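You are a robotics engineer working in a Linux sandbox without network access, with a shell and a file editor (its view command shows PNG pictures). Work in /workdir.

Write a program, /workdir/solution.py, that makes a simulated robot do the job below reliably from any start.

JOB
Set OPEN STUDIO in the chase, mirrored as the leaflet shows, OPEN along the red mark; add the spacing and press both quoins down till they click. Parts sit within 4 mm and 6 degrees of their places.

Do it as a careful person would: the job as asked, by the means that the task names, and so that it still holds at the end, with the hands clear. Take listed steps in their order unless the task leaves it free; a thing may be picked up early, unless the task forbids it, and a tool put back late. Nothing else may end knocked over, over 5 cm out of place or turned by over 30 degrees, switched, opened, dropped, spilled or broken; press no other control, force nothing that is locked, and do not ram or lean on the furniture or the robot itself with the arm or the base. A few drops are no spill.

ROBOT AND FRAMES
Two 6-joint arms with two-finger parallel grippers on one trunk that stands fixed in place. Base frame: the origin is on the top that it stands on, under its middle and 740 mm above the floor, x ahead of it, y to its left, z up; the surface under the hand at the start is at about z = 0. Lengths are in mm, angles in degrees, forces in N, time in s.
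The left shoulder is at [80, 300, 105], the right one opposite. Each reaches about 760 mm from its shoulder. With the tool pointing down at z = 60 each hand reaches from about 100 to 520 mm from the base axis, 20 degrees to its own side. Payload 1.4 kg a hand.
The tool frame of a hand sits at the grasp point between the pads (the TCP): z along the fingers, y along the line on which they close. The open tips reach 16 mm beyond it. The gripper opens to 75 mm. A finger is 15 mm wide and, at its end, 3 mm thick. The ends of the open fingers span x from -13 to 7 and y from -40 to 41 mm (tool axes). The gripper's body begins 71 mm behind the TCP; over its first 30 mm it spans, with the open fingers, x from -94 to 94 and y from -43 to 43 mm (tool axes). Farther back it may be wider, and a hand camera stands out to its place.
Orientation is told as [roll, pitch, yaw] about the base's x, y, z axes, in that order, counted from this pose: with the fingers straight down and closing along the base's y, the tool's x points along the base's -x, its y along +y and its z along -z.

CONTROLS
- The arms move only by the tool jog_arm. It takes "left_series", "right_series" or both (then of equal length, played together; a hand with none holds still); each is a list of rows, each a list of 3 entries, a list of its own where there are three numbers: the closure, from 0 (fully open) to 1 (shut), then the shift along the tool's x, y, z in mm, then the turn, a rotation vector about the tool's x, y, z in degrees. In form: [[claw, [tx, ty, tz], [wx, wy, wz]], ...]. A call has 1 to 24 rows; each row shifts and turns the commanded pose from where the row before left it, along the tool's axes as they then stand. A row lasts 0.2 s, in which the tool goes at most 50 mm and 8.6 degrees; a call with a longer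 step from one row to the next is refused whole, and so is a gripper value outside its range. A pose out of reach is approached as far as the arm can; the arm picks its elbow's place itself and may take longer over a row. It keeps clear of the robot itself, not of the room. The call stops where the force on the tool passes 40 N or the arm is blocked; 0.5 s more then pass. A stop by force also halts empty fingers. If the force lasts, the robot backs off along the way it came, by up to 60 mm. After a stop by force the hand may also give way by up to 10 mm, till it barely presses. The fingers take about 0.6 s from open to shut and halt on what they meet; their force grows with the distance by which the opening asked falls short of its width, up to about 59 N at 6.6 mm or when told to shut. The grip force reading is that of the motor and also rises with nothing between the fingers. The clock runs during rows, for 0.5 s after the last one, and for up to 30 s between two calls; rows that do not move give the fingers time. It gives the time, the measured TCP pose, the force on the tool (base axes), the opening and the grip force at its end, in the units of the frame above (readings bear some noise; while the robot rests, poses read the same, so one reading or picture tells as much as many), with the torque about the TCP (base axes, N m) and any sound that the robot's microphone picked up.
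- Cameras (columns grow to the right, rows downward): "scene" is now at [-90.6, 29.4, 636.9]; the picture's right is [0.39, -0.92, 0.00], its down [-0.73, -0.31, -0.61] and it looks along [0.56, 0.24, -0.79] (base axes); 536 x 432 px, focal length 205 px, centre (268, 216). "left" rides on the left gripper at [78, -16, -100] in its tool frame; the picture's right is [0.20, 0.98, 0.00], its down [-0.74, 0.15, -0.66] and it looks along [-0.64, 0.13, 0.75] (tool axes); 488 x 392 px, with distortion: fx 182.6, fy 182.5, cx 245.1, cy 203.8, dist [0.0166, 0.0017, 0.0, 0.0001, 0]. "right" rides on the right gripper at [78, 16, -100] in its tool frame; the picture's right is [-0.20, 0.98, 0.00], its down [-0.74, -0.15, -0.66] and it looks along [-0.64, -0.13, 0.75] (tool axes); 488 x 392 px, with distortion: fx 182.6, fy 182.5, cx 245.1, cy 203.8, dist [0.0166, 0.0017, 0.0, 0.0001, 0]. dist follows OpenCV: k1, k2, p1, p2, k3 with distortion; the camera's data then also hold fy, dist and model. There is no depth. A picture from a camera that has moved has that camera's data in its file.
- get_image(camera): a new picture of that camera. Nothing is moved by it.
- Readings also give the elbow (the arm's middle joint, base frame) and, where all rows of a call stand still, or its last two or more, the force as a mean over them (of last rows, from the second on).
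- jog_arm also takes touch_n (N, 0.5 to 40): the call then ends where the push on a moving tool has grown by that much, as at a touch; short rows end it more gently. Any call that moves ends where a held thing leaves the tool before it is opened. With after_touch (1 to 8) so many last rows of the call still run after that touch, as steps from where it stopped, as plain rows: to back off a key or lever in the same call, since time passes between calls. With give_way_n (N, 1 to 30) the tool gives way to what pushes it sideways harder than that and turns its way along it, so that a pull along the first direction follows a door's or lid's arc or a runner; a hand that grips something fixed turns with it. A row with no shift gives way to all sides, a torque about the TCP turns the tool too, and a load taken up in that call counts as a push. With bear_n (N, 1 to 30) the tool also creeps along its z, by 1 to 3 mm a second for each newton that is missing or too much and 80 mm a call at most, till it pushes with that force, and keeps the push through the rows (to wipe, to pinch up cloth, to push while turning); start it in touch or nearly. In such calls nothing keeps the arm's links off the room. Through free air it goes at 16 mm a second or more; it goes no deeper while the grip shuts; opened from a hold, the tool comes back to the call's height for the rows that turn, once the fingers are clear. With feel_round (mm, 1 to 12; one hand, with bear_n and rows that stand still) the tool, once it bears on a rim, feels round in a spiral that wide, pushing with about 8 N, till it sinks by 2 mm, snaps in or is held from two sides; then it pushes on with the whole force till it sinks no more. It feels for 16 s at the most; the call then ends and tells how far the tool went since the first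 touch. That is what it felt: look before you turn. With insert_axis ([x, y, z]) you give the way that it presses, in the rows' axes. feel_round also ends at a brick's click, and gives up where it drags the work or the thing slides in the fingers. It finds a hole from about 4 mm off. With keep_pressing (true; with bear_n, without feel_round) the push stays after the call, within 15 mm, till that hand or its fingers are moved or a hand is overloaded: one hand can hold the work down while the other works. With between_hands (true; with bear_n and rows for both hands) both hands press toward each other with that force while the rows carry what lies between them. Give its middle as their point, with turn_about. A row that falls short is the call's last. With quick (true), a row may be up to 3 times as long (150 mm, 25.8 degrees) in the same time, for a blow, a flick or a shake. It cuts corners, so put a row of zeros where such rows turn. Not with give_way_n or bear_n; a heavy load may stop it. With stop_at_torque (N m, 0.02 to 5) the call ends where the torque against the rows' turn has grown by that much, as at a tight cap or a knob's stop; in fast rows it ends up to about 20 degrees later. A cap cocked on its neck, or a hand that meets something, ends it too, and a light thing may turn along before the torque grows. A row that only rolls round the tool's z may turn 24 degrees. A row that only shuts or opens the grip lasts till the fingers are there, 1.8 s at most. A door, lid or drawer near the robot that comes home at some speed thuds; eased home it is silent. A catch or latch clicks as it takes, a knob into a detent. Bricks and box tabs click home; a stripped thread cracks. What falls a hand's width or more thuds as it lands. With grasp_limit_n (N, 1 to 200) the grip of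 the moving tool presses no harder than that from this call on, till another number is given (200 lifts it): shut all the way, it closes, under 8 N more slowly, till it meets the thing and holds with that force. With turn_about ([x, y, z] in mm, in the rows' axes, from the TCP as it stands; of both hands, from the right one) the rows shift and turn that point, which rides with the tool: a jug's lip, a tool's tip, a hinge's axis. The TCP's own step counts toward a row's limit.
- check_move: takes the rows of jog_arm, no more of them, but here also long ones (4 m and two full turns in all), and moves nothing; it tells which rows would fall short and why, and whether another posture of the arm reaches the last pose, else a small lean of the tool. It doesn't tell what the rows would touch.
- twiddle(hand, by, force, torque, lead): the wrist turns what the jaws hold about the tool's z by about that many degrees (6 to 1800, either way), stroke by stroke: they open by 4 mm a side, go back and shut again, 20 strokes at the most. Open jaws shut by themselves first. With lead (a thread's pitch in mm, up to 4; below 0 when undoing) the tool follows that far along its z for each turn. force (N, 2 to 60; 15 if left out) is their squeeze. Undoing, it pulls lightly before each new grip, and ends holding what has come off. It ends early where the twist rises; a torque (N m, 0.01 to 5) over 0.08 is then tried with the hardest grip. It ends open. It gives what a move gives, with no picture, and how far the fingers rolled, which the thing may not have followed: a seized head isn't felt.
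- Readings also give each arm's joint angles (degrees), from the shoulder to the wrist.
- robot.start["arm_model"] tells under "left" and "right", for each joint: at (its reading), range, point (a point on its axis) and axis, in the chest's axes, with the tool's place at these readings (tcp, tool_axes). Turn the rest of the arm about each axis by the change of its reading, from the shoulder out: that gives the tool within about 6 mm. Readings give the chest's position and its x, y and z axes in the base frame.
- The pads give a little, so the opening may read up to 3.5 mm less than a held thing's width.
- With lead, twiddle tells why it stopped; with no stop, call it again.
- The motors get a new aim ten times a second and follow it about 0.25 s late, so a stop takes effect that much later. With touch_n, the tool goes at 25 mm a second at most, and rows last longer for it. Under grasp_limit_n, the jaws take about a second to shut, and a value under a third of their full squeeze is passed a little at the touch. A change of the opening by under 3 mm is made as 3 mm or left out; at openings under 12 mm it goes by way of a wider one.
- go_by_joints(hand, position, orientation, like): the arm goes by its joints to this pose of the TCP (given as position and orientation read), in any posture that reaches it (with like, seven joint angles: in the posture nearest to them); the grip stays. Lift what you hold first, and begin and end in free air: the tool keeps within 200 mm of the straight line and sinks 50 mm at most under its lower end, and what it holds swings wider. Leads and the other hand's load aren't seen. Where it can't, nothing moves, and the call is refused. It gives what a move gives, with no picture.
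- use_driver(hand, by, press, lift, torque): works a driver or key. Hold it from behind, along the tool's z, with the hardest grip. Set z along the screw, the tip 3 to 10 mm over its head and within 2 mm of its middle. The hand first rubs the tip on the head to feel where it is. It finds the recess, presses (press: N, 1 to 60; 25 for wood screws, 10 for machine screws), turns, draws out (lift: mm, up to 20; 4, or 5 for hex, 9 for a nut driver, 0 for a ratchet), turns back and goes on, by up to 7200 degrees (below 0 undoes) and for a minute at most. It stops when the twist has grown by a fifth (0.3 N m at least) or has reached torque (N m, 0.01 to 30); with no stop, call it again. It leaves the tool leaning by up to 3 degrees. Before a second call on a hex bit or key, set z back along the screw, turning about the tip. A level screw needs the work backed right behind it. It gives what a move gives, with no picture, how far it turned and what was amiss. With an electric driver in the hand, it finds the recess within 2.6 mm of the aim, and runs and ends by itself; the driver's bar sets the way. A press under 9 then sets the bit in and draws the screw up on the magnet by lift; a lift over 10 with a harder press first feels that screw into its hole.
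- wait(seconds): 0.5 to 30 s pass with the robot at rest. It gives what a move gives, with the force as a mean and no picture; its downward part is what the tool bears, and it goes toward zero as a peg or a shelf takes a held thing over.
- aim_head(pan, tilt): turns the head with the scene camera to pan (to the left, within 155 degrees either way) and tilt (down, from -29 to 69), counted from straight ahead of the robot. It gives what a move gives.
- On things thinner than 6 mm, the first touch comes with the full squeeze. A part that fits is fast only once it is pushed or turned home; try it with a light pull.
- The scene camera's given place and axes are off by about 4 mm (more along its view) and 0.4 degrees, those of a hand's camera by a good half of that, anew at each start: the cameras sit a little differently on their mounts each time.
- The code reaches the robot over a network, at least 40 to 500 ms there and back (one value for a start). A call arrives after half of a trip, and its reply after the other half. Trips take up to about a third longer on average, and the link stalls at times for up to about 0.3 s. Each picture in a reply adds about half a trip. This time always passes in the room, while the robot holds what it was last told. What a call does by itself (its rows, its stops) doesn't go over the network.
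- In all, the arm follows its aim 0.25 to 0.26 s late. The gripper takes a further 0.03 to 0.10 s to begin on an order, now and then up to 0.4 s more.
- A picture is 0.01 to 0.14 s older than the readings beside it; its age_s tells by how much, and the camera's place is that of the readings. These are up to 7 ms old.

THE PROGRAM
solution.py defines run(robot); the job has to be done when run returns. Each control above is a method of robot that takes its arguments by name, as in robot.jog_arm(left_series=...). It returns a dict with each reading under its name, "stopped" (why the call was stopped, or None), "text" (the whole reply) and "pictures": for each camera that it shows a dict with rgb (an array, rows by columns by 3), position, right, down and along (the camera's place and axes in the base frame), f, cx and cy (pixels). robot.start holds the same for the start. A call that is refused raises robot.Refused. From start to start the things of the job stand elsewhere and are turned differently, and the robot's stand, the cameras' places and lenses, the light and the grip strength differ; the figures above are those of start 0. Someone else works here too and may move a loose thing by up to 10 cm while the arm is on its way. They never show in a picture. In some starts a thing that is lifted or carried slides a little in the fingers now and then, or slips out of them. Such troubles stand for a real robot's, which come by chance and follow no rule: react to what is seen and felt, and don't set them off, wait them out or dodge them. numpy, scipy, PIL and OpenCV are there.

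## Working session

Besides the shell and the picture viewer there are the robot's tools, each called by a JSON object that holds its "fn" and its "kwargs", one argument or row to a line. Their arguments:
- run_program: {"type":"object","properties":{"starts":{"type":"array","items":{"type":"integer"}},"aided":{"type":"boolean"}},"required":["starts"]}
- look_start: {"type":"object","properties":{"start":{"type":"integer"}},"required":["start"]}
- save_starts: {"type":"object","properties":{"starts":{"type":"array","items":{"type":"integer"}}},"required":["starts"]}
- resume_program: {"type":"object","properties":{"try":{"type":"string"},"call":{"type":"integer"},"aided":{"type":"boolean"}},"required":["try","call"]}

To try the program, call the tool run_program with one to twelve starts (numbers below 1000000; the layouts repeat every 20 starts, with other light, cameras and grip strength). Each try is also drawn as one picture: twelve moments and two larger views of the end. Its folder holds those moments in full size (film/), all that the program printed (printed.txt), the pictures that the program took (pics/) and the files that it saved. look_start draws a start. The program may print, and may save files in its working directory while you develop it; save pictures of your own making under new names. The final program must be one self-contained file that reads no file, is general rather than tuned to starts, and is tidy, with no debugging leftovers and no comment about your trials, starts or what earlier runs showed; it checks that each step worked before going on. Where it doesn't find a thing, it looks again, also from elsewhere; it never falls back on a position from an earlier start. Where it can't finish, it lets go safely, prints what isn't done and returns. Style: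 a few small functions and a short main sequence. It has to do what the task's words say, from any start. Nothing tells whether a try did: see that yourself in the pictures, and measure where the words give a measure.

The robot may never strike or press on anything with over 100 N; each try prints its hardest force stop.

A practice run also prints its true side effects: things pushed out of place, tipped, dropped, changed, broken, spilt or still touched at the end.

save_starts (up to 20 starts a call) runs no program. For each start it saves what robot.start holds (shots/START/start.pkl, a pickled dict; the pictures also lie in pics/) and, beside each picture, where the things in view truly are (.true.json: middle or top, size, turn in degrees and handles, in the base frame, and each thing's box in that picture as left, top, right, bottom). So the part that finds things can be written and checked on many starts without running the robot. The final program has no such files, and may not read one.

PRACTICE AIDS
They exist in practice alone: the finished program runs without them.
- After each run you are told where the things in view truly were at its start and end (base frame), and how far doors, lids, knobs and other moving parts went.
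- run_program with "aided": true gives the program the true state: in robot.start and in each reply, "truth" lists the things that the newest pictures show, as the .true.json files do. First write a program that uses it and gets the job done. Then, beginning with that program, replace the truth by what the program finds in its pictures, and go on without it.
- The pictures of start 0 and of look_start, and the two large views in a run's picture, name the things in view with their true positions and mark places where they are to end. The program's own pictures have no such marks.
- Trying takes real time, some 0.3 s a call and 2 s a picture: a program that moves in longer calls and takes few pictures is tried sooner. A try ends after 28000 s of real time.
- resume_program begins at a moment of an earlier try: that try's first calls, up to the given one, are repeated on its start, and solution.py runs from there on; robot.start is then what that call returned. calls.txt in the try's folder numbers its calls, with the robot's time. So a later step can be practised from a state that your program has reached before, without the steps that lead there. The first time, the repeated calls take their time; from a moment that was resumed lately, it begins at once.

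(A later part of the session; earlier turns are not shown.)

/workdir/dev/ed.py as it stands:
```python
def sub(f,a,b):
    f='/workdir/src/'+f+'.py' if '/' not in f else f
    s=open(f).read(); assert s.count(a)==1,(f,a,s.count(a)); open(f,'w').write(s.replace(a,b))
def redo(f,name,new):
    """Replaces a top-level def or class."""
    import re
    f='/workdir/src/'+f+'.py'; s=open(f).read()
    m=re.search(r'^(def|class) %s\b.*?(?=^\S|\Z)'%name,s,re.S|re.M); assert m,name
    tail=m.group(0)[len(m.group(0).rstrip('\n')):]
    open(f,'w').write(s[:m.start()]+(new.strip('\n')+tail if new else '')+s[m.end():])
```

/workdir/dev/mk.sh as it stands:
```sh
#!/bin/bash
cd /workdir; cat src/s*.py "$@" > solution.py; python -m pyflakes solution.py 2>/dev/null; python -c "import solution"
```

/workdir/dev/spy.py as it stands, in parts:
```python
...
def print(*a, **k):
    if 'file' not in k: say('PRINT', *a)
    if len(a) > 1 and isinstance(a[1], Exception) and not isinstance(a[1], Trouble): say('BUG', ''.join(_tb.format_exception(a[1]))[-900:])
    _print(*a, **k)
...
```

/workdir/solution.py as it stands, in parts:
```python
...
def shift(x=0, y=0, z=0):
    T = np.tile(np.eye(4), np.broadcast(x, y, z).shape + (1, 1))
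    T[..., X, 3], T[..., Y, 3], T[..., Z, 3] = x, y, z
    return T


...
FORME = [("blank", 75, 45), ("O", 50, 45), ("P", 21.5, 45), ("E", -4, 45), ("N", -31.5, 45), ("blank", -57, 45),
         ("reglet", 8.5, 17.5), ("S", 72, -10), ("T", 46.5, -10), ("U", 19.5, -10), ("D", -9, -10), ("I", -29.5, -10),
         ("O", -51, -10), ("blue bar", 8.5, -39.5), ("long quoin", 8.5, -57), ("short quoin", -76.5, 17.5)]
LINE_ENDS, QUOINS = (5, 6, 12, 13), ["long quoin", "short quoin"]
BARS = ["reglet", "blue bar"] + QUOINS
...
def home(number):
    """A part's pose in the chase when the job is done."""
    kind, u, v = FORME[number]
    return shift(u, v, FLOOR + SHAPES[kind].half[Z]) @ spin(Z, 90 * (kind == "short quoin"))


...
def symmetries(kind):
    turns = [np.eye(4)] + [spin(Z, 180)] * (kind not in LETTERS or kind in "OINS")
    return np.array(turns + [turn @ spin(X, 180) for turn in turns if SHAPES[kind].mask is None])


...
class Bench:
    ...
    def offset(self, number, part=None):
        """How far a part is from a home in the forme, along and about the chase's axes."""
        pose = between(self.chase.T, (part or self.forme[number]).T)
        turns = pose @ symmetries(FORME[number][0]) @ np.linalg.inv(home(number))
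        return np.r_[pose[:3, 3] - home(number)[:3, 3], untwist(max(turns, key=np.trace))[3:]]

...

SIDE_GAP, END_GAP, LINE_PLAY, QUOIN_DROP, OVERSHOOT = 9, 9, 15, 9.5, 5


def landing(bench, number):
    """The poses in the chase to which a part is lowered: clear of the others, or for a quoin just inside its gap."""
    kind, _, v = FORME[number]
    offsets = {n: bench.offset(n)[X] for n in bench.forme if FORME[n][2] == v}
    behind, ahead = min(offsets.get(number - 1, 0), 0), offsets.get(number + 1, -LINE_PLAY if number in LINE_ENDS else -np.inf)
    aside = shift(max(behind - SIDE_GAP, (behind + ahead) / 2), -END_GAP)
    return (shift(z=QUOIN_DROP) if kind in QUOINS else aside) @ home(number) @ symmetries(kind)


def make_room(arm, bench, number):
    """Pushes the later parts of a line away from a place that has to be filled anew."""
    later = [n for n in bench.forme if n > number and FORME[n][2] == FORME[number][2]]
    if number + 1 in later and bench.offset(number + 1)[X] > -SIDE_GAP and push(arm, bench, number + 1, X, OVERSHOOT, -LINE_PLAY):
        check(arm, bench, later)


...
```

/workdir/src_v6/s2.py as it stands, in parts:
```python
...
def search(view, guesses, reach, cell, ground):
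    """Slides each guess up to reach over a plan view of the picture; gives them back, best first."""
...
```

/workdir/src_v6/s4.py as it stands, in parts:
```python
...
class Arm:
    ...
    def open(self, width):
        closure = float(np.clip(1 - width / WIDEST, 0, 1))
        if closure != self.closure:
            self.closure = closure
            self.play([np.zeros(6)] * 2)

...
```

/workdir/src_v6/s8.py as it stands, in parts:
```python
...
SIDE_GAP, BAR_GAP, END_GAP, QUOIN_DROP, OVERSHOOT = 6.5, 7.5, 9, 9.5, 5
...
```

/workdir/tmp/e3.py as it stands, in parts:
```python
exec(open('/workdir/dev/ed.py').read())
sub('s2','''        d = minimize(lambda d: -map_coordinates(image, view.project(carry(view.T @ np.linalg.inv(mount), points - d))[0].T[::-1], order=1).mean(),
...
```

```bash
cd /workdir; cut -c1-180 runs/029_start72/log.txt | grep -v "move calls"
```

```text
[0 c0 r535] SET 3 E refusals 0
[0 c0 r535]   push 4 0 [ -1.1 -13.    5.6]
[0 c1 r544]   pick E [360.9 173.7  26.2] y-54 t90 s0.00 cost 21.4 spare 12 lean 10 pad [-8.   0.  -1.2]
[577 c10 r556]   held 41.2/42 seen [0.  0.3 1.6] s0.74
[583 c16 r566]   stop 155 after 19.1 slid [-1.6 -0.   0. ] s0.12
[599 c28 r583]   push 4 0 [ -1.1 -13.    5.6]
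[622 c45 r603]     chase [-2.6  0.6  0.  -0.   0.   0. ] [336.6 198.5   9.7] y-135.5 t0.4
[622 c45 r603]     NOT THERE blank [405.6 215.6  23.4] y44 t0 s0.00 seen blank [406.5 214.9  23.4] y42 t0 s0.35 exp 36
[622 c46 r611]   pick E [368. 522.  12.] y180 t90 s0.00 cost 9.9 spare 12 lean 50 pad [0. 0. 5.]
[635 c54 r617]     NOT THERE E [368. 522.  12.] y180 t90 s0.00 seen E [366.3 523.   12. ] y-38 t90 s0.32 exp 164
[659 c73 r635]   held 41.2/42 seen [ 0.   0.8 -5.6] s0.81
[668 c81 r646]   stop 17 after 5.0 slid [-3.1 -0.   0.1] s0.24
[695 c102 r679]   study E [308.  430.   11.5] y-60 t0 s0.00 -> E [310.5 428.7  11.4] y120 t180 s0.86
[695 c103 r691]   pick E [310.5 428.7  11.4] y120 t180 s0.86 cost 23.3 spare 12 lean 40 pad [  0.  -17.   -1.2]
[723 c114 r704]   held 23.1/24 seen [ 1.1 -2.3  0. ] s0.76
[732 c123 r717]   stop 50 after 18.5 slid [-1.1 -0.   0.4] s0.80
[746 c135 r738]   pick E [308. 430.  21.] y-120 t90 s0.00 cost 13.6 spare 12 lean 0 pad [ 0.   0.  -1.2]
[771 c150 r755]   held 23.3/24 seen [-0.9 -0.   4.4] s0.87
[779 c157 r768]   stop 40 after 13.5 slid [-0.9 -0.1  0.5] s0.58
[794 c169 r791]   pick E [308. 430.  21.] y40 t90 s0.00 cost 8.7 spare 12 lean 40 pad [0. 0. 5.]
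[811 c180 r801]   held 23.1/24 seen [ 2.  -0.   1.4] s0.70
[820 c188 r814]   stop 105 after 5.0 slid [-0.4 -0.  -0. ] s0.19
[844 c206 r843]   study E [368.  522.   11.5] y-100 t0 s0.00 -> E [370.6 521.4  11.3] y-100 t0 s0.81
[844 c207 r847]   pick E [370.6 521.4  11.3] y-100 t0 s0.81 cost 0.6 spare 12 lean 10 pad [ 0.   0.  -1.2]
[864 c216 r858]   held 40.9/42 seen [-0.5 -0.7 -0. ] s0.79
[871 c223 r866]     chase [ 3.5  0.2  0.  -0.  -0.   0.2] [334.2 195.8   9.7] y-135.3 t0.4
[871 c224 r866]   stop 0 after 0.0 slid [ 2.1  0.1 -0.4] s0.70
[889 c239 r891]   offset [-1.6 -7.6 -1.6] s0.84
[889 c239 r891]   push 0 1 [-1.5 -9.2  0.3]
[908 c250 r907]   push 1 1 [-0.8 -9.8  0.2]
[922 c263 r920]   push 2 1 [ -0.7 -10.2   0.4]
[940 c273 r935]   push 3 1 [-1.6 -7.6 -1.6]
[953 c284 r948]   push 4 1 [-13.3 -10.1  -2.6]
[964 c294 r959]   push 5 1 [-12.6  -7.2  -2.2]
[976 c304 r969]   push 5 0 [-12.6  -0.   -2.2]
[997 c320 r991]     NOT THERE N [399.9 197.7  25.9] y42 t0 s0.90 seen N [397.9 197.2  25.9] y47 t0 s0.29 exp 191
[997 c320 r991]   push 5 1 [ 1.6 -1.5 -0.1]
[1019 c335 r1008]   closed [-0.9  0.1 -0.2] [-0.2  0.1 -0.2] [-0.3  0.  -0.3] [-0.1  0.  -0.1] [ 0.2 -0.6 -0.7] [ 1.1  0.5 -0.5]
[1019 c335 r1008] SET 6 reglet refusals 0
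[1019 c336 r1010]   pick reglet [213.2  11.6  18.3] y45 t0 s0.00 cost 1.7 spare 12 lean 10 pad [0. 0. 5.]
[1043 c351 r1029]   held 11.8/13 seen [-1.  -0.3  0. ] s0.90
[1052 c360 r1043]   stop 0 after 0.0 slid [-3.1  0.1 -0.1] s0.53
[1068 c372 r1063]   offset [-1.5 -8.8 -0.3] s0.83
[1068 c372 r1063]   push 6 1 [-1.5 -8.8 -0.3]
[1082 c383 r1079]   push 6 0 [-1.5 -0.  -0.3]
[1098 c397 r1095]   closed [0.6 1.  0.6]
[1098 c397 r1095] SET 7 S refusals 0
[1098 c406 r1098]   pick S [450.8 425.1  20.1] y67 t0 s0.00 cost 0.7 spare 12 lean 10 pad [ 0.   0.  -1.2]
[1114 c417 r1112]   held 25.2/26 seen [ 0.1 -0.3  0. ] s0.85
[1120 c423 r1121]   stop 1 after 0.0 slid [1.6 0.1 0. ] s0.52
[1139 c439 r1151]   offset [-5.6 -9.4  1.7] s0.65
[1139 c439 r1151]   push 7 0 [-5.6 -9.4  1.7]
[1155 c454 r1166]   closed [-1.  -6.   0.8]
[1155 c454 r1166] SET 8 T refusals 8
[1155 c455 r1167]   pick T [349.7 -22.3  21. ] y-153 t0 s0.00 cost 0.8 spare 12 lean 10 pad [-8.5  0.  -1.2]
[1169 c465 r1179]   held 41.2/42 seen [-0.4  1.  -0. ] s0.90
[1174 c470 r1188]     chase [-2.4 -0.1  0.   0.   0.   0.8] [336.4 199.6   9.8] y-135.4 t0.4
[1174 c471 r1188]   stop 0 after 0.0 slid [2.6 0.1 0.2] s0.62
[1191 c485 r1211]   offset [-3.8 -8.4 -0.5] s0.87
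[1191 c485 r1211] SET 9 U refusals 8
[1191 c486 r1212]   pick U [651.1 306.8  20.6] y-124 t0 s0.00 cost 4.9 spare 12 lean 40 pad [  0. -17.   5.]
[1208 c498 r1227]   held 28.3/29 seen [-0.4  0.8  0. ] s0.84
[1214 c503 r1237]     chase [ 0.9 -2.8 -0.1 -0.  -0.  -0.8] [333.2 199.6   9.7] y-136.0 t0.4
[1214 c504 r1238]   stop 0 after 0.0 slid [ 1.5 -0.   0.2] s0.40
[1232 c517 r1268]     NOT THERE U [306.6 198.4  25.7] y-135 t0 s0.00 seen U [298.4 197.4  25.6] y-137 t0 s0.40 exp 102
[1232 c517 r1268]   offset [-11.4 -13.7   3.5] s0.00
[1232 c517 r1268]   push 9 0 [-11.4 -13.7   3.5]
[1254 c534 r1291]   closed [-1.  -6.   0.8] [-3.8 -8.4 -0.5] [ -3.4 -10.3   5.4]
[1254 c534 r1291] SET 10 D refusals 8
[1254 c535 r1292]   pick D [538.3 395.2  20.6] y-135 t0 s0.00 cost 1.4 spare 12 lean 20 pad [0. 0. 5.]
[1272 c548 r1307]   held 41.2/42 seen [-0.9  0.1  0. ] s0.80
[1277 c554 r1316]   stop 0 after 0.0 slid [1.3 0.1 0.5] s0.65
[1293 c566 r1341]   offset [ -0.2 -11.2  -0.6] s0.83
[1293 c566 r1341] SET 11 I refusals 8
[1293 c567 r1351]   pick I [639.8 244.6  18. ] y62 t19 s0.00 cost 5.6 spare 12 lean 32 pad [ 0. 17.  5.]
[1316 c580 r1365]   held 12.4/13 seen [ 1.7 -4.9  1.4] s0.81
[1322 c585 r1373]     chase [-2.  -5.5 -0.1 -0.   0.  -0.1] [332.4 201.9   9.5] y-135.5 t0.3
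[1322 c586 r1374]   stop 1 after 0.0 slid [ 2.7  0.  -0.1] s0.37
[1334 c595 r1397]     chase [ 1.2  2.3 -0.   0.   0.   0.7] [333.2 199.5   9.5] y-134.8 t0.3
[1334 c595 r1397]     NOT THERE I [340.5 233.9  25.4] y45 t0 s0.00 seen I [337.8 231.6  25.4] y46 t0 s0.41 exp 39
[1334 c595 r1397]   offset [-13.  -21.3   6.8] s0.00
[1334 c595 r1397]   push 11 0 [-13.  -21.3   6.8]
[1353 c609 r1416]     chase [-1.1  3.2  0.   0.  -0.  -0.4] [336.2 198.    9.5] y-135.2 t0.4
[1353 c609 r1416]   closed [-1.  -6.   0.8] [-3.8 -8.4 -0.5] [ -3.4 -10.3   5.4] [ -0.2 -11.2  -0.6] [ -1.6 -15.6   5.4]
[1353 c609 r1416] SET 12 O refusals 8
[1353 c610 r1418]   pick O [409.3  76.1  20.7] y44 t0 s0.00 cost 1.2 spare 12 lean 0 pad [ 0.   0.  -1.2]
[1366 c618 r1429]   held 41.2/42 seen [-0.8 -0.1  0. ] s0.89
[1375 c628 r1448]   stop 0 after 0.0 slid [2.5 0.1 0.8] s0.62
[1394 c645 r1474]     NOT THERE T [291.6 178.9  25.6] y-136 t0 s0.87 seen T [289.8 177.3  25.6] y-135 t0 s0.25 exp 107
[1394 c645 r1474]     NOT THERE D [326.6 217.3  25.5] y-136 t0 s0.83 seen D [324.3 220.9  25.5] y-139 t0 s0.45 exp 163
[1394 c645 r1475]   offset [-0.9 -9.1 -0.3] s0.85
[1394 c645 r1475]   push 7 1 [ -1.4 -11.4   0.2]
[1414 c656 r1492]   push 8 1 [ -1.3 -21.1   0.2]
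[1432 c667 r1512]   push 9 1 [ -1.5 -16.5  -0.4]
[1444 c678 r1527]   push 10 1 [ -1.4 -21.9  -0.2]
[1456 c687 r1542]   push 11 1 [ -1.5 -11.7  -1. ]
[1467 c696 r1556]   push 12 1 [-0.9 -9.1 -0.3]
[1480 c708 r1570]   push 12 0 [-2.5  0.8 -0.1]
[1499 c723 r1589]     chase [-2.8 -0.1  0.   0.   0.   0.3] [336.6 197.5   9.6] y-135.2 t0.4
[1499 c723 r1589]   closed [ 0.3  0.1 -0.7] [0.1 0.1 0.3] [ 0.1 -0.1 -0.1] [-0.1  0.2  0. ] [ 0.4  0.1 -0.3] [ 0.4  0.2 -0.4]
[1499 c723 r1589] SET 13 blue bar refusals 8
[1499 c724 r1591]   pick blue bar [183.3  41.6  18.4] y45 t0 s0.00 cost 1.8 spare 12 lean 10 pad [0. 0. 5.]
[1518 c737 r1606]   held 16.2/17 seen [-0.9 -0.3 -0. ] s0.86
[1527 c746 r1621]   stop 0 after 0.0 slid [0.5 0.1 0.2] s0.77
[1545 c760 r1646]   offset [ 0.9 -8.1  0.2] s0.81
[1545 c760 r1646]   push 13 1 [ 0.9 -8.1  0.2]
[1562 c773 r1663]   closed [-0.1  1.1  0.2]
[1562 c773 r1663] TIGHTEN
[1565 c777 r1666]     chase [ 1.7  1.8 -0.   0.  -0.   0. ] [335.2 195.2   9.5] y-135.3 t0.3
[1565 c777 r1668]   tight [ 0.7  0.9 -0.8] [-1.   1.  -0.3] [-0.6  1.2 -1. ] [-1.2  0.7 -0.1]
[1565 c777 r1668] SET 14 long quoin refusals 8
[1565 c808 r1675]   pick long quoin [153.8  72.7  19.7] y45 t0 s0.00 cost 1.6 spare 12 lean 0 pad [0.  0.  6.1]
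[1591 c819 r1692]   held 15.3/16 seen [-1.2 -0.3  0. ] s0.68
[1600 c826 r1708]   stop 0 after 0.0 slid [1.1 0.1 0.9] s0.73
[1615 c838 r1723]   offset [-0.1 -0.   0.1] s0.67
[1615 c838 r1723] PRESS 14
[1631 c849 r1742]    ! None {'heard': 'snap'}
[1637 c852 r1748] TIGHTEN
[1641 c856 r1752]     chase [-2.4  0.7  0.   0.  -0.  -0.1] [336.8 197.5   9.6] y-135.5 t0.4
[1641 c856 r1753]   tight [ 1.4 -0.5  0.2] [ 0.6  0.7 -0.6] [ 0.5 -0.1  0.3] [0.7 0.1 0.2]
[1641 c856 r1753] SET 15 short quoin refusals 8
[1641 c857 r1755]   pick short quoin [122.7 102.4  19.8] y45 t0 s0.00 cost 2.0 spare 12 lean 10 pad [-15.    0.    8.1]
[1658 c868 r1768]   held 15.3/16 seen [-0.3 -0.2  0. ] s0.61
[1664 c874 r1778]   stop 1 after 0.0 slid [1.3 0.1 0.4] s0.79
[1676 c883 r1793]   offset [ 0.5 -0.1  0. ] s0.71
[1676 c883 r1793] PRESS 15
[1691 c893 r1808]    ! None {'heard': 'snap'}
[1699 c900 r1817]     chase [ 4.3  0.  -0.  -0.  -0.  -0.3] [334.4 195.3   9.6] y-135.6 t0.4
[1699 c900 r1817]     NOT THERE blank [311.7 111.9  23.6] y44 t0 s0.77 seen blank [312.4 111.2  23.6] y44 t0 s0.54 exp 5
[1708 c904 r1825]     chase [-4.9  0.1  0.  -0.  -0.  -0.6] [338.  198.7   9.6] y-136.2 t0.4
[1715 c907 r1830] FINAL [ 2.9 -0.  -0.6] [-1.6  0.2  0. ] [-1.5 -0.2  0.5] [-1.4  0.   0.3] [-1.3 -0.1 -0.1] [-2.4 -0.1 -0.4] [-1.4  1.   0.1] [-1.8  0.9 -0.3] [-1.7  0.6  0.4] [-1
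[1715 c907 r1830] PRINT The forme is set and locked.
[1715 c907 r1830] END
```

View /workdir/runs/029_start72/film.png

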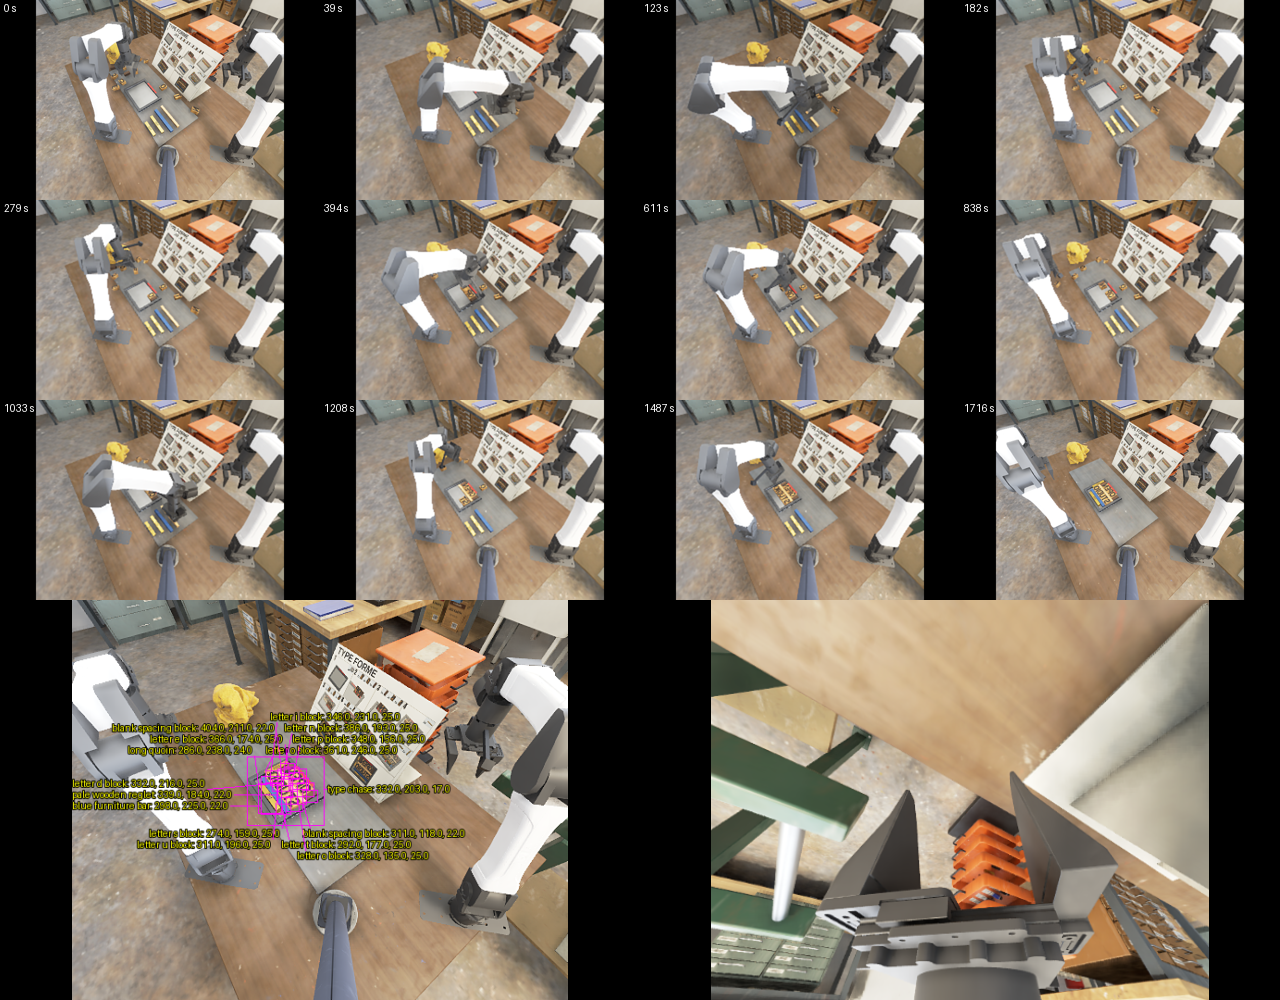

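```bash
cd /workdir; cat > tmp/st.py <<'E'
import re,glob,collections,numpy as np,sys
for pat in sys.argv[1:]:
    R=collections.defaultdict(list)
    for f in glob.glob('runs/%s*/log.txt'%pat):
        for l in open(f):
            if ' SET ' in l: k=l.split(' SET ')[1].split()[1]
            m=re.search(r'held [\d.]+/(\d+)',l)
            if m: w=int(m.group(1))
            m=re.search(r'offset \[(.*?)\]',l)
            if m and len(k)==1: R[(k,w==42)].append(np.array(m.group(1).split(),float))
    for k in sorted(R): a=np.array(R[k]); print(pat,k,len(a),a.mean(0).round(1),a.min(0),a.max(0))
E
python tmp/st.py '02[578]'; grep -h "pick [SUI] " -A1 runs/0{25,27,28}_start{72,12,32,52}/log.txt 2>/dev/null | cut -c1-150; ls -d runs/*start12 runs/*start32 runs/*start52
```

```text
02[578] ('D', False) 3 [-7.  -8.8 -0.1] [ -7.2 -12.4  -1.5] [-6.8 -5.4  1.7]
02[578] ('D', True) 24 [-0.8 -8.9 -0.1] [ -2.1 -10.5  -1.3] [-0.1 -7.4  1.2]
02[578] ('E', False) 2 [-6.2 -8.2  0.2] [-6.4 -8.5 -0.2] [-6.1 -8.   0.6]
02[578] ('E', True) 26 [ 0.  -8.6  0.1] [ -1.4 -13.3  -0.5] [ 0.9 -7.2  0.5]
02[578] ('I', False) 10 [-5.4 -9.9  0.5] [ -8.1 -15.5  -2.7] [ 3.1 -3.9  5.5]
02[578] ('I', True) 18 [-1.2 -9.3 -0.2] [ -8.7 -14.   -3.2] [ 0.8 -6.7  1. ]
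02[578] ('N', False) 2 [ -6.6 -10.   -0.2] [ -6.7 -11.7  -0.3] [-6.4 -8.3  0. ]
02[578] ('N', True) 26 [ 0.2 -9.1 -0.1] [ -3.5 -11.8  -1.2] [ 2.3 -6.7  2.5]
02[578] ('O', True) 55 [-0.2 -9.3 -0.1] [ -4.3 -12.7  -1.7] [ 1.3 -7.3  0.8]
02[578] ('P', False) 2 [-5.2 -7.  -0.5] [ -6.8 -13.9  -1. ] [-3.5 -0.   0. ]
02[578] ('P', True) 26 [-0.1 -8.7  0. ] [ -1.5 -10.6  -1.3] [ 1.2 -6.6  1.2]
02[578] ('S', False) 1 [-1.5 -6.   0.7] [-1.5 -6.   0.7] [-1.5 -6.   0.7]
02[578] ('S', True) 26 [ 0.  -9.  -0.4] [ -1.7 -10.6  -1.3] [ 0.7 -7.   0.8]
02[578] ('T', False) 2 [-6.1 -9.8  0. ] [ -6.3 -10.9  -0. ] [-5.9 -8.7 -0. ]
02[578] ('T', True) 26 [-0.5 -9.4 -0.1] [ -2.3 -11.1  -1.2] [ 1.5 -7.5  1. ]
02[578] ('U', False) 4 [ -8.8 -11.    2.1] [ -9.9 -12.1   0.4] [ -8.1 -10.    3.1]
02[578] ('U', True) 23 [-0.8 -9.2  0. ] [ -3.6 -12.   -1.2] [ 0.9 -7.8  1.5]
[818 c491 r1203]   pick S [447.3 431.1  20.6] y68 t0 s0.78 cost 0.9 spare 12 lean 10 pad [ 0.   0.  -1.2]
[838 c499 r1218]   held 41.1/42 seen [ 0.5  0.3 -0. ] s0.70
--
[914 c549 r1327]   pick U [647.9 314.1  20.6] y-124 t0 s0.82 cost 5.8 spare 17 lean 41 pad [0. 0. 5.]
[940 c561 r1345]    move calls 7 [-0.2 -0.   0.2 -0.1 -0.2 -0.2]
--
[1011 c610 r1453]   pick I [640.5 252.   22.1] y63 t19 s0.62 cost 7.3 spare 12 lean 32 pad [ 0. 17.  5.]
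[1032 c619 r1465]    move calls 5 [ 0.5 -0.2  0.5 -0.1  0.1 -0.1]
runs/004_start12
runs/005_start12
runs/021_start12
runs/024_start32
runs/025_start52
```

```bash
cd /workdir; cat > tmp/e.py <<'E'
exec(open('dev/ed.py').read())
sub('s8','SIDE_GAP, END_GAP, LINE_PLAY, QUOIN_DROP, OVERSHOOT = 9, 9, 15, 9.5, 5','SIDE_GAP, BAR_GAP, END_GAP, LINE_PLAY, QUOIN_DROP, OVERSHOOT = 6.5, 7.5, 9, 15, 9.5, 5')
redo('s8','landing','''
def landing(bench, number):
    """The poses in the chase to which a part is lowered: clear of the others, or for a quoin just inside its gap."""
    kind, _, v = FORME[number]
    behind = [bench.offset(n)[X] for n in bench.forme if n == number - 1 and FORME[n][2] == v]
    gap = BAR_GAP if kind in BARS else SIDE_GAP - min([0] + behind)
    return (shift(z=QUOIN_DROP) if kind in QUOINS else shift(-gap, -END_GAP)) @ home(number) @ symmetries(kind)
''')
sub('s8','bench.offset(number + 1)[X] > -SIDE_GAP and','bench.offset(number + 1)[X] > -SIDE_GAP - 4 and')
E
python tmp/e.py; diff -r src_v6 src; dev/mk.sh; wc -l solution.py; awk 'length>140' solution.py | wc -l; sed -n 1,259p solution.py
```

```text
diff -r src_v6/s8.py src/s8.py
126c126
< SIDE_GAP, BAR_GAP, END_GAP, QUOIN_DROP, OVERSHOOT = 6.5, 7.5, 9, 9.5, 5
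---
> SIDE_GAP, BAR_GAP, END_GAP, LINE_PLAY, QUOIN_DROP, OVERSHOOT = 6.5, 7.5, 9, 15, 9.5, 5
136a137,143
> def make_room(arm, bench, number):
>     """Pushes the later parts of a line away from a place that has to be filled anew."""
>     later = [n for n in bench.forme if n > number and FORME[n][2] == FORME[number][2]]
>     if number + 1 in later and bench.offset(number + 1)[X] > -SIDE_GAP - 4 and push(arm, bench, number + 1, X, OVERSHOOT, -LINE_PLAY):
>         check(arm, bench, later)
> 
> 
162a170
>         make_room(arm, bench, number)
201,203c209,211
< def push(arm, bench, number, axis, overshoot):
<     """Pushes a set part home along an axis of the chase with the shut fingertips; tells whether there was room for them."""
<     part, miss, clearance = bench.forme[number], bench.offset(number)[axis], 3
---
> def push(arm, bench, number, axis, overshoot, offset=0):
>     """Pushes a set part along an axis of the chase, home or to an offset from it; tells whether the shut fingertips had room."""
>     part, miss, clearance = bench.forme[number], bench.offset(number)[axis] - offset, 3
1810 solution.py
0
"""Sets OPEN STUDIO in the chase, adds the spacing and presses both quoins home.

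The left arm does the work. Things are found by fitting models of them to the pictures, and
the same pictures calibrate the arm. Lengths are in mm, angles in degrees, poses are 4x4.
"""
import itertools
import re
from collections import Counter
from contextlib import suppress

import cv2
import numpy as np
from numpy.lib.stride_tricks import sliding_window_view
from scipy.ndimage import gaussian_filter1d, map_coordinates
from scipy.optimize import minimize

cv2.setNumThreads(1)


class Trouble(Exception):
    """A step did not work."""


class NoWay(Trouble):
    """The hand can't get to a pose without touching something."""


# ---------------------------------------------------------------- poses

X, Y, Z = range(3)
norm = np.linalg.norm


def shift(x=0, y=0, z=0):
    T = np.tile(np.eye(4), np.broadcast(x, y, z).shape + (1, 1))
    T[..., X, 3], T[..., Y, 3], T[..., Z, 3] = x, y, z
    return T


def spin(axis, degrees):
    a, i, j = np.radians(degrees), (axis + 1) % 3, (axis + 2) % 3
    T = np.tile(np.eye(4), np.shape(a) + (1, 1))
    T[..., i, i] = T[..., j, j] = np.cos(a)
    T[..., j, i], T[..., i, j] = np.sin(a), -np.sin(a)
    return T


def twist(d):
    """The pose that a shift d[:3] and a rotation vector d[3:] make."""
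    T = shift(*d[:3])
    T[:3, :3] = cv2.Rodrigues(np.radians(np.array(d[3:], float)))[0]
    return T


def untwist(T):
    R = T[:3, :3]
    w = np.array([R[2, 1] - R[1, 2], R[0, 2] - R[2, 0], R[1, 0] - R[0, 1]]) / 2
    return np.r_[T[:3, 3], w * np.degrees(np.arctan2(norm(w), (R.trace() - 1) / 2)) / (norm(w) + 1e-12)]


def between(A, B):
    """B as seen from A."""
    return np.linalg.inv(A) @ B


def carry(T, points):
    return np.asarray(points, float) @ np.swapaxes(T[..., :3, :3], -1, -2) + (T[:3, 3] if T.ndim == 2 else T[..., None, :3, 3])


def adjoint(T):
    """Turns a small motion of a frame into that of T, which rides on the frame."""
    R = T[:3, :3].T
    return np.block([[R, np.radians(R @ np.cross(np.eye(3), T[:3, 3]).T)], [np.zeros((3, 3)), R]])


def grid(*axes):
    return np.stack(np.meshgrid(*axes, indexing="ij"), -1).astype(float)


# ---------------------------------------------------------------- the left arm and its hand

SHOULDER, WRIST_TO_TCP = np.array([60, 300, 105]), np.array([44, 0, 166.3])
OFFSET, UPPER_ARM, FOREARM, WRIST, BEND = 20, 264, 252.2, 73.9, 13.76
JOINT_LOW, JOINT_HIGH = np.array([-140, -80, 22, -86, -84, -115]), np.array([140, 110, 165, 86, 84, 115])
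DOWN = spin(Y, 180)
TIP, WIDEST = 16, 75
# A finger at several heights: z, the x of its back edge, its thickness. Its front lies at x = 6.5.
FINGER = np.array([(TIP, -7, 2.5), (10, -11, 3.3), (5, -14.5, 4.3), (-5, -22, 6), (-15, -29, 8.2), (-30, -39, 15),
                   (-52, -55, 23), (-70, -55, 24)])


def forward(q):
    q = np.moveaxis(q, -1, 0)
    return (shift(*SHOULDER) @ spin(Z, q[0]) @ shift(OFFSET) @ spin(Y, q[1]) @ shift(z=UPPER_ARM)
            @ spin(Y, q[2] - BEND) @ shift(z=FOREARM) @ spin(Y, q[3] + BEND) @ shift(z=WRIST)
            @ spin(X, q[4]) @ spin(Z, q[5]) @ shift(*WRIST_TO_TCP))


def backward(T):
    """The joint angles for a pose of the tool; out of reach the elbow comes out straight."""
    x, y, z = np.moveaxis(T[..., :3, 3] - T[..., :3, :3] @ WRIST_TO_TCP - SHOULDER, -1, 0)
    azimuth = np.arctan2(y, x)
    M = spin(Z, -np.degrees(azimuth)) @ T
    pitch = np.arctan2(M[..., 0, 2], M[..., 2, 2]) % (2 * np.pi)
    r, z = np.hypot(x, y) - OFFSET - WRIST * np.sin(pitch), z - WRIST * np.cos(pitch)
    elbow = np.arccos(np.clip((r * r + z * z - UPPER_ARM ** 2 - FOREARM ** 2) / (2 * UPPER_ARM * FOREARM), -1, 1))
    shoulder = np.arctan2(r, z) - np.arctan2(FOREARM * np.sin(elbow), UPPER_ARM + FOREARM * np.cos(elbow))
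    elbow = elbow + np.radians(BEND)
    return np.degrees(np.stack([azimuth, shoulder, elbow, pitch - shoulder - elbow, -np.arcsin(M[..., 1, 2]),
                                np.arctan2(M[..., 1, 0], M[..., 1, 1])], -1))


def read_pose(reply):
    roll, pitch, yaw = reply["left_orientation"]
    return shift(*reply["left_position"]) @ spin(Z, yaw) @ spin(Y, pitch) @ spin(X, roll) @ DOWN


def finger_points(opening, side):
    return np.array([(x, side * (opening / 2 + y), z) for z, back, thick in FINGER
                     for x in np.linspace(back, 6.5, 3) for y in (0, thick)])


class Calibration:
    """Where the tool truly is for given motor angles: joint offsets and small shifts of base and tool."""
    MEAN = np.r_[np.zeros(10), -0.9, np.zeros(7)]
    SIGMA = np.r_[1, 1, 1.5, 4, 3, 3, 20, 8, 12, .4, .4, .1, 1.5, 1.5, 1.5, .3, .3, .3]

    def __init__(self, values=MEAN):
        self.values = values
        self.base, self.tool = twist(values[6:12]), twist(values[12:])

    def pose(self, q):
        return self.base @ forward(q + self.values[:6]) @ self.tool

    def joints(self, T):
        return backward(between(self.base, T) @ np.linalg.inv(self.tool)) - self.values[:6]

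    def slack(self, T):
        """Degrees left to the nearest joint limit; below 0 where the pose is out of reach."""
        q = self.joints(T)
        return np.min([np.minimum(a - JOINT_LOW, JOINT_HIGH - a).min(-1) for a in (q, backward(T))], 0)


# ---------------------------------------------------------------- models of the things

# Colours of a face that looks up and of one that looks sideways in the shade.
PAINT = {"floor": [(165, 165, 168)] * 2, "steel": [(112, 113, 117), (52, 54, 57)], "red": [(185, 88, 83)] * 2,
         "board": [(120, 120, 120), (75, 75, 75)], "table": [(130, 105, 83)] * 2, "paper": [(200, 198, 180)] * 2,
         "wood": [(178, 148, 95), (115, 84, 48)], "ink": [(72, 69, 66), (45, 42, 38)],
         "brass": [(200, 180, 100), (95, 70, 30)], "rib": [(140, 128, 80), (50, 40, 22)],
         "blank": [(132, 102, 82), (70, 54, 43)], "reglet": [(205, 190, 155), (130, 104, 70)],
         "blue": [(90, 128, 176), (28, 42, 68)]}
BOARD_TOP, FLOOR, WALL, INSIDE = 9, 4.6, 16, (85, 66)


def shades(paint):
    """The colours of an upward and a sideways face, with the latter in the shade and in the light."""
    top, side = np.array(PAINT[paint], "f")
    return np.r_[top, top], np.r_[side, .3 * side + .65 * top]


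def rectangle(a, b, x=0, y=0):
    return [(x - a, y - b), (x + a, y - b), (x + a, y + b), (x - a, y + b)]


def arc(x, y, a, b, start, end, n=9, squareness=1):
    t = np.radians(np.linspace(start, end, n))
    u, v = (np.sign(w) * np.abs(w) ** squareness for w in (np.cos(t), np.sin(t)))
    return list(zip(x + a * u, y + b * v))


def edge_points(lines, step=2):
    """Rows of a point and a direction along straight lines."""
    rows = []
    for a, b in np.array(lines, float):
        n = max(1, round(norm(b - a) / step))
        rows += [np.r_[a + (b - a) * (i + .5) / n, (b - a) / norm(b - a)] for i in range(n)]
    return np.array(rows)


def ring(polygon, z):
    return [((*a, z), (*b, z)) for a, b in zip(polygon, polygon[1:] + polygon[:1])]


class Shape:
    """Painted boxes, the edges worth looking for, and flat marks at one level."""

    def __init__(self, boxes, lines, marks=(), level=0, ink="ink", step=2):
        self.boxes = [(np.array(lo, float), np.array(hi, float), shades(paint)) for lo, hi, paint in boxes]
        self.edges = edge_points(lines + [line for mark in marks for line in ring(mark, level)], step)
        self.half = np.max([hi for _, hi, _ in self.boxes], 0)
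        self.radius, self.level, self.ink, self.mask = norm(self.half) + 3, level, shades(ink), None
        if marks:
            self.half[Z] = max(self.half[Z], level)
            self.mask = np.zeros((self.half[[Y, X]] * 16).astype(int) + 3, np.uint8)
            cv2.fillPoly(self.mask, [((mark + self.half[:2]) * 8 + 1.5).astype(np.int32) for mark in map(np.array, marks)], 1)
        self.solids = [(lo, hi) for lo, hi, _ in self.boxes] if len(boxes) > 2 else [(-self.half, self.half)]


def block(size, paint, marks=(), relief=0, taper=(0, 0), step=2, ink="ink"):
    """A box about its middle, with marks standing out of its top and a foot narrowed by the taper."""
    a, b, c = np.array(size) / 2
    c0, c1, fa, fb = -c + 5 * any(taper), c - relief, a - taper[X], b - taper[Y]
    boxes = [((-a, -b, c0), (a, b, c1), paint)] + any(taper) * [((-fa, -fb, -c), (fa, fb, c0), paint)]
    lines = ring(rectangle(fa, fb), -c) + ring(rectangle(a, b), c1) + [((*p, c0), (*p, c1)) for p in rectangle(a, b)]
    ends = [(p, q) for p, q in lines if p[X] == q[X]] * 2 * bool(40 < a < 100)
    return Shape(boxes, lines + ends, marks, c, ink, step)


def chase_shape(a=99, b=80):
    u, v = INSIDE
    walls = [((-a, -b, 0), (-u, b, WALL)), ((u, -b, 0), (a, b, WALL)), ((-a, -b, 0), (a, -v, WALL)), ((-a, v, 0), (a, b, WALL))]
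    lines = ring(rectangle(u, v), FLOOR) + ring(rectangle(u + .3, v + .3), WALL) + ring(rectangle(a, b), WALL) + ring(rectangle(a, b), 0)
    return Shape([((-u, -v, 0), (u, v, FLOOR), "floor")] + [(*wall, "steel") for wall in walls], lines,
                 [rectangle(50, 4.8, 0, 73.8)], WALL + .2, "red", 3)


# Each letter's block width and its outlines as printed; on the block they are mirrored.
H, K = 18.7, 12.5
LETTERS = {
    "I": (13, [rectangle(3.2, H)]),
    "T": (25, [[(-10.5, H), (10.5, H), (10.5, K), (3.2, K), (3.2, -H), (-3.2, -H), (-3.2, K), (-10.5, K)]]),
    "E": (24, [[(-10, H), (10, H), (10, K), (-3.5, K), (-3.5, 3.2), (7, 3.2), (7, -3.2), (-3.5, -3.2), (-3.5, -K),
                (10, -K), (10, -H), (-10, -H)]]),
    "N": (31, [[(-13.5, H), (-6.3, H), (7, -6), (7, H), (13.5, H), (13.5, -H), (6.3, -H), (-7, 6), (-7, -H), (-13.5, -H)]]),
    "O": (30, [arc(0, 0, 13, H, 0, 345, 24, .85), arc(0, 0, 6.7, K, 0, 340, 18, .85)]),
    "D": (28, [[(-12, -H), (-12, H)] + arc(-2, 0, 14, H, 90, -90, 13, .85),
               [(-5.5, -K), (-5.5, K)] + arc(-2, 0, 7.8, K, 90, -90, 11, .85)]),
    "P": (27, [[(-5, -4.6), (-5, -H), (-11.5, -H), (-11.5, H)] + arc(0, 7, 11.5, 11.7, 90, -90),
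               [(-5, 1.6), (-5, K)] + arc(0, 7, 5.2, 5.5, 90, -90, 7)]),
    "U": (29, [[(-12.5, H)] + arc(0, -7, 12.5, 11.7, 180, 360) + [(12.5, H), (6, H)] + arc(0, -7, 6, 5.5, 360, 180, 7) + [(-6, H)]]),
    "S": (26, [arc(0, 8, 11, 10.7, 12, 250, 11) + arc(0, -8, 4.6, 4.5, 70, -168, 8) + arc(0, -8, 11, 10.7, -168, 70, 11)
               + arc(0, 8, 4.6, 4.5, 250, 12, 8)])}
RIBS = [rectangle(.5, 5.5, x) for x in (-10, -5, 0, 5, 10)]
SHAPES = {name: block((width, 42, 23), "wood", [[(-x, y) for x, y in line] for line in lines], 2.5)
          for name, (width, lines) in LETTERS.items()}
SHAPES.update({"blank": block((20, 42, 18), "blank"), "reglet": block((153, 13, 18), "reglet"),
               "blue bar": block((153, 17, 18), "blue"),
               "long quoin": block((110, 16, 21), "brass", RIBS, .4, (0, 2), ink="rib"),
               "short quoin": block((85, 16, 21), "brass", RIBS, .4, (0, 2), ink="rib"),
               "chase": chase_shape(), "board": block((640, 272, BOARD_TOP), "board", step=8),
               "leaflet": block((420, 2, 297), "paper", step=10), "table": block((4000, 4000, 2), "table", step=4000)})


class Thing:
    """A model at the pose T; score tells how much of its outline the pictures last confirmed."""

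    def __init__(self, kind, T, gauged=False):
        self.kind, self.shape, self.T, self.gauged, self.score = kind, SHAPES[kind], T, gauged, 0

    def at(self, T):
        return Thing(self.kind, T, self.gauged)

    @property
    def place(self):
        return self.T[:3, 3]


TABLE = Thing("table", shift(z=-1))
```

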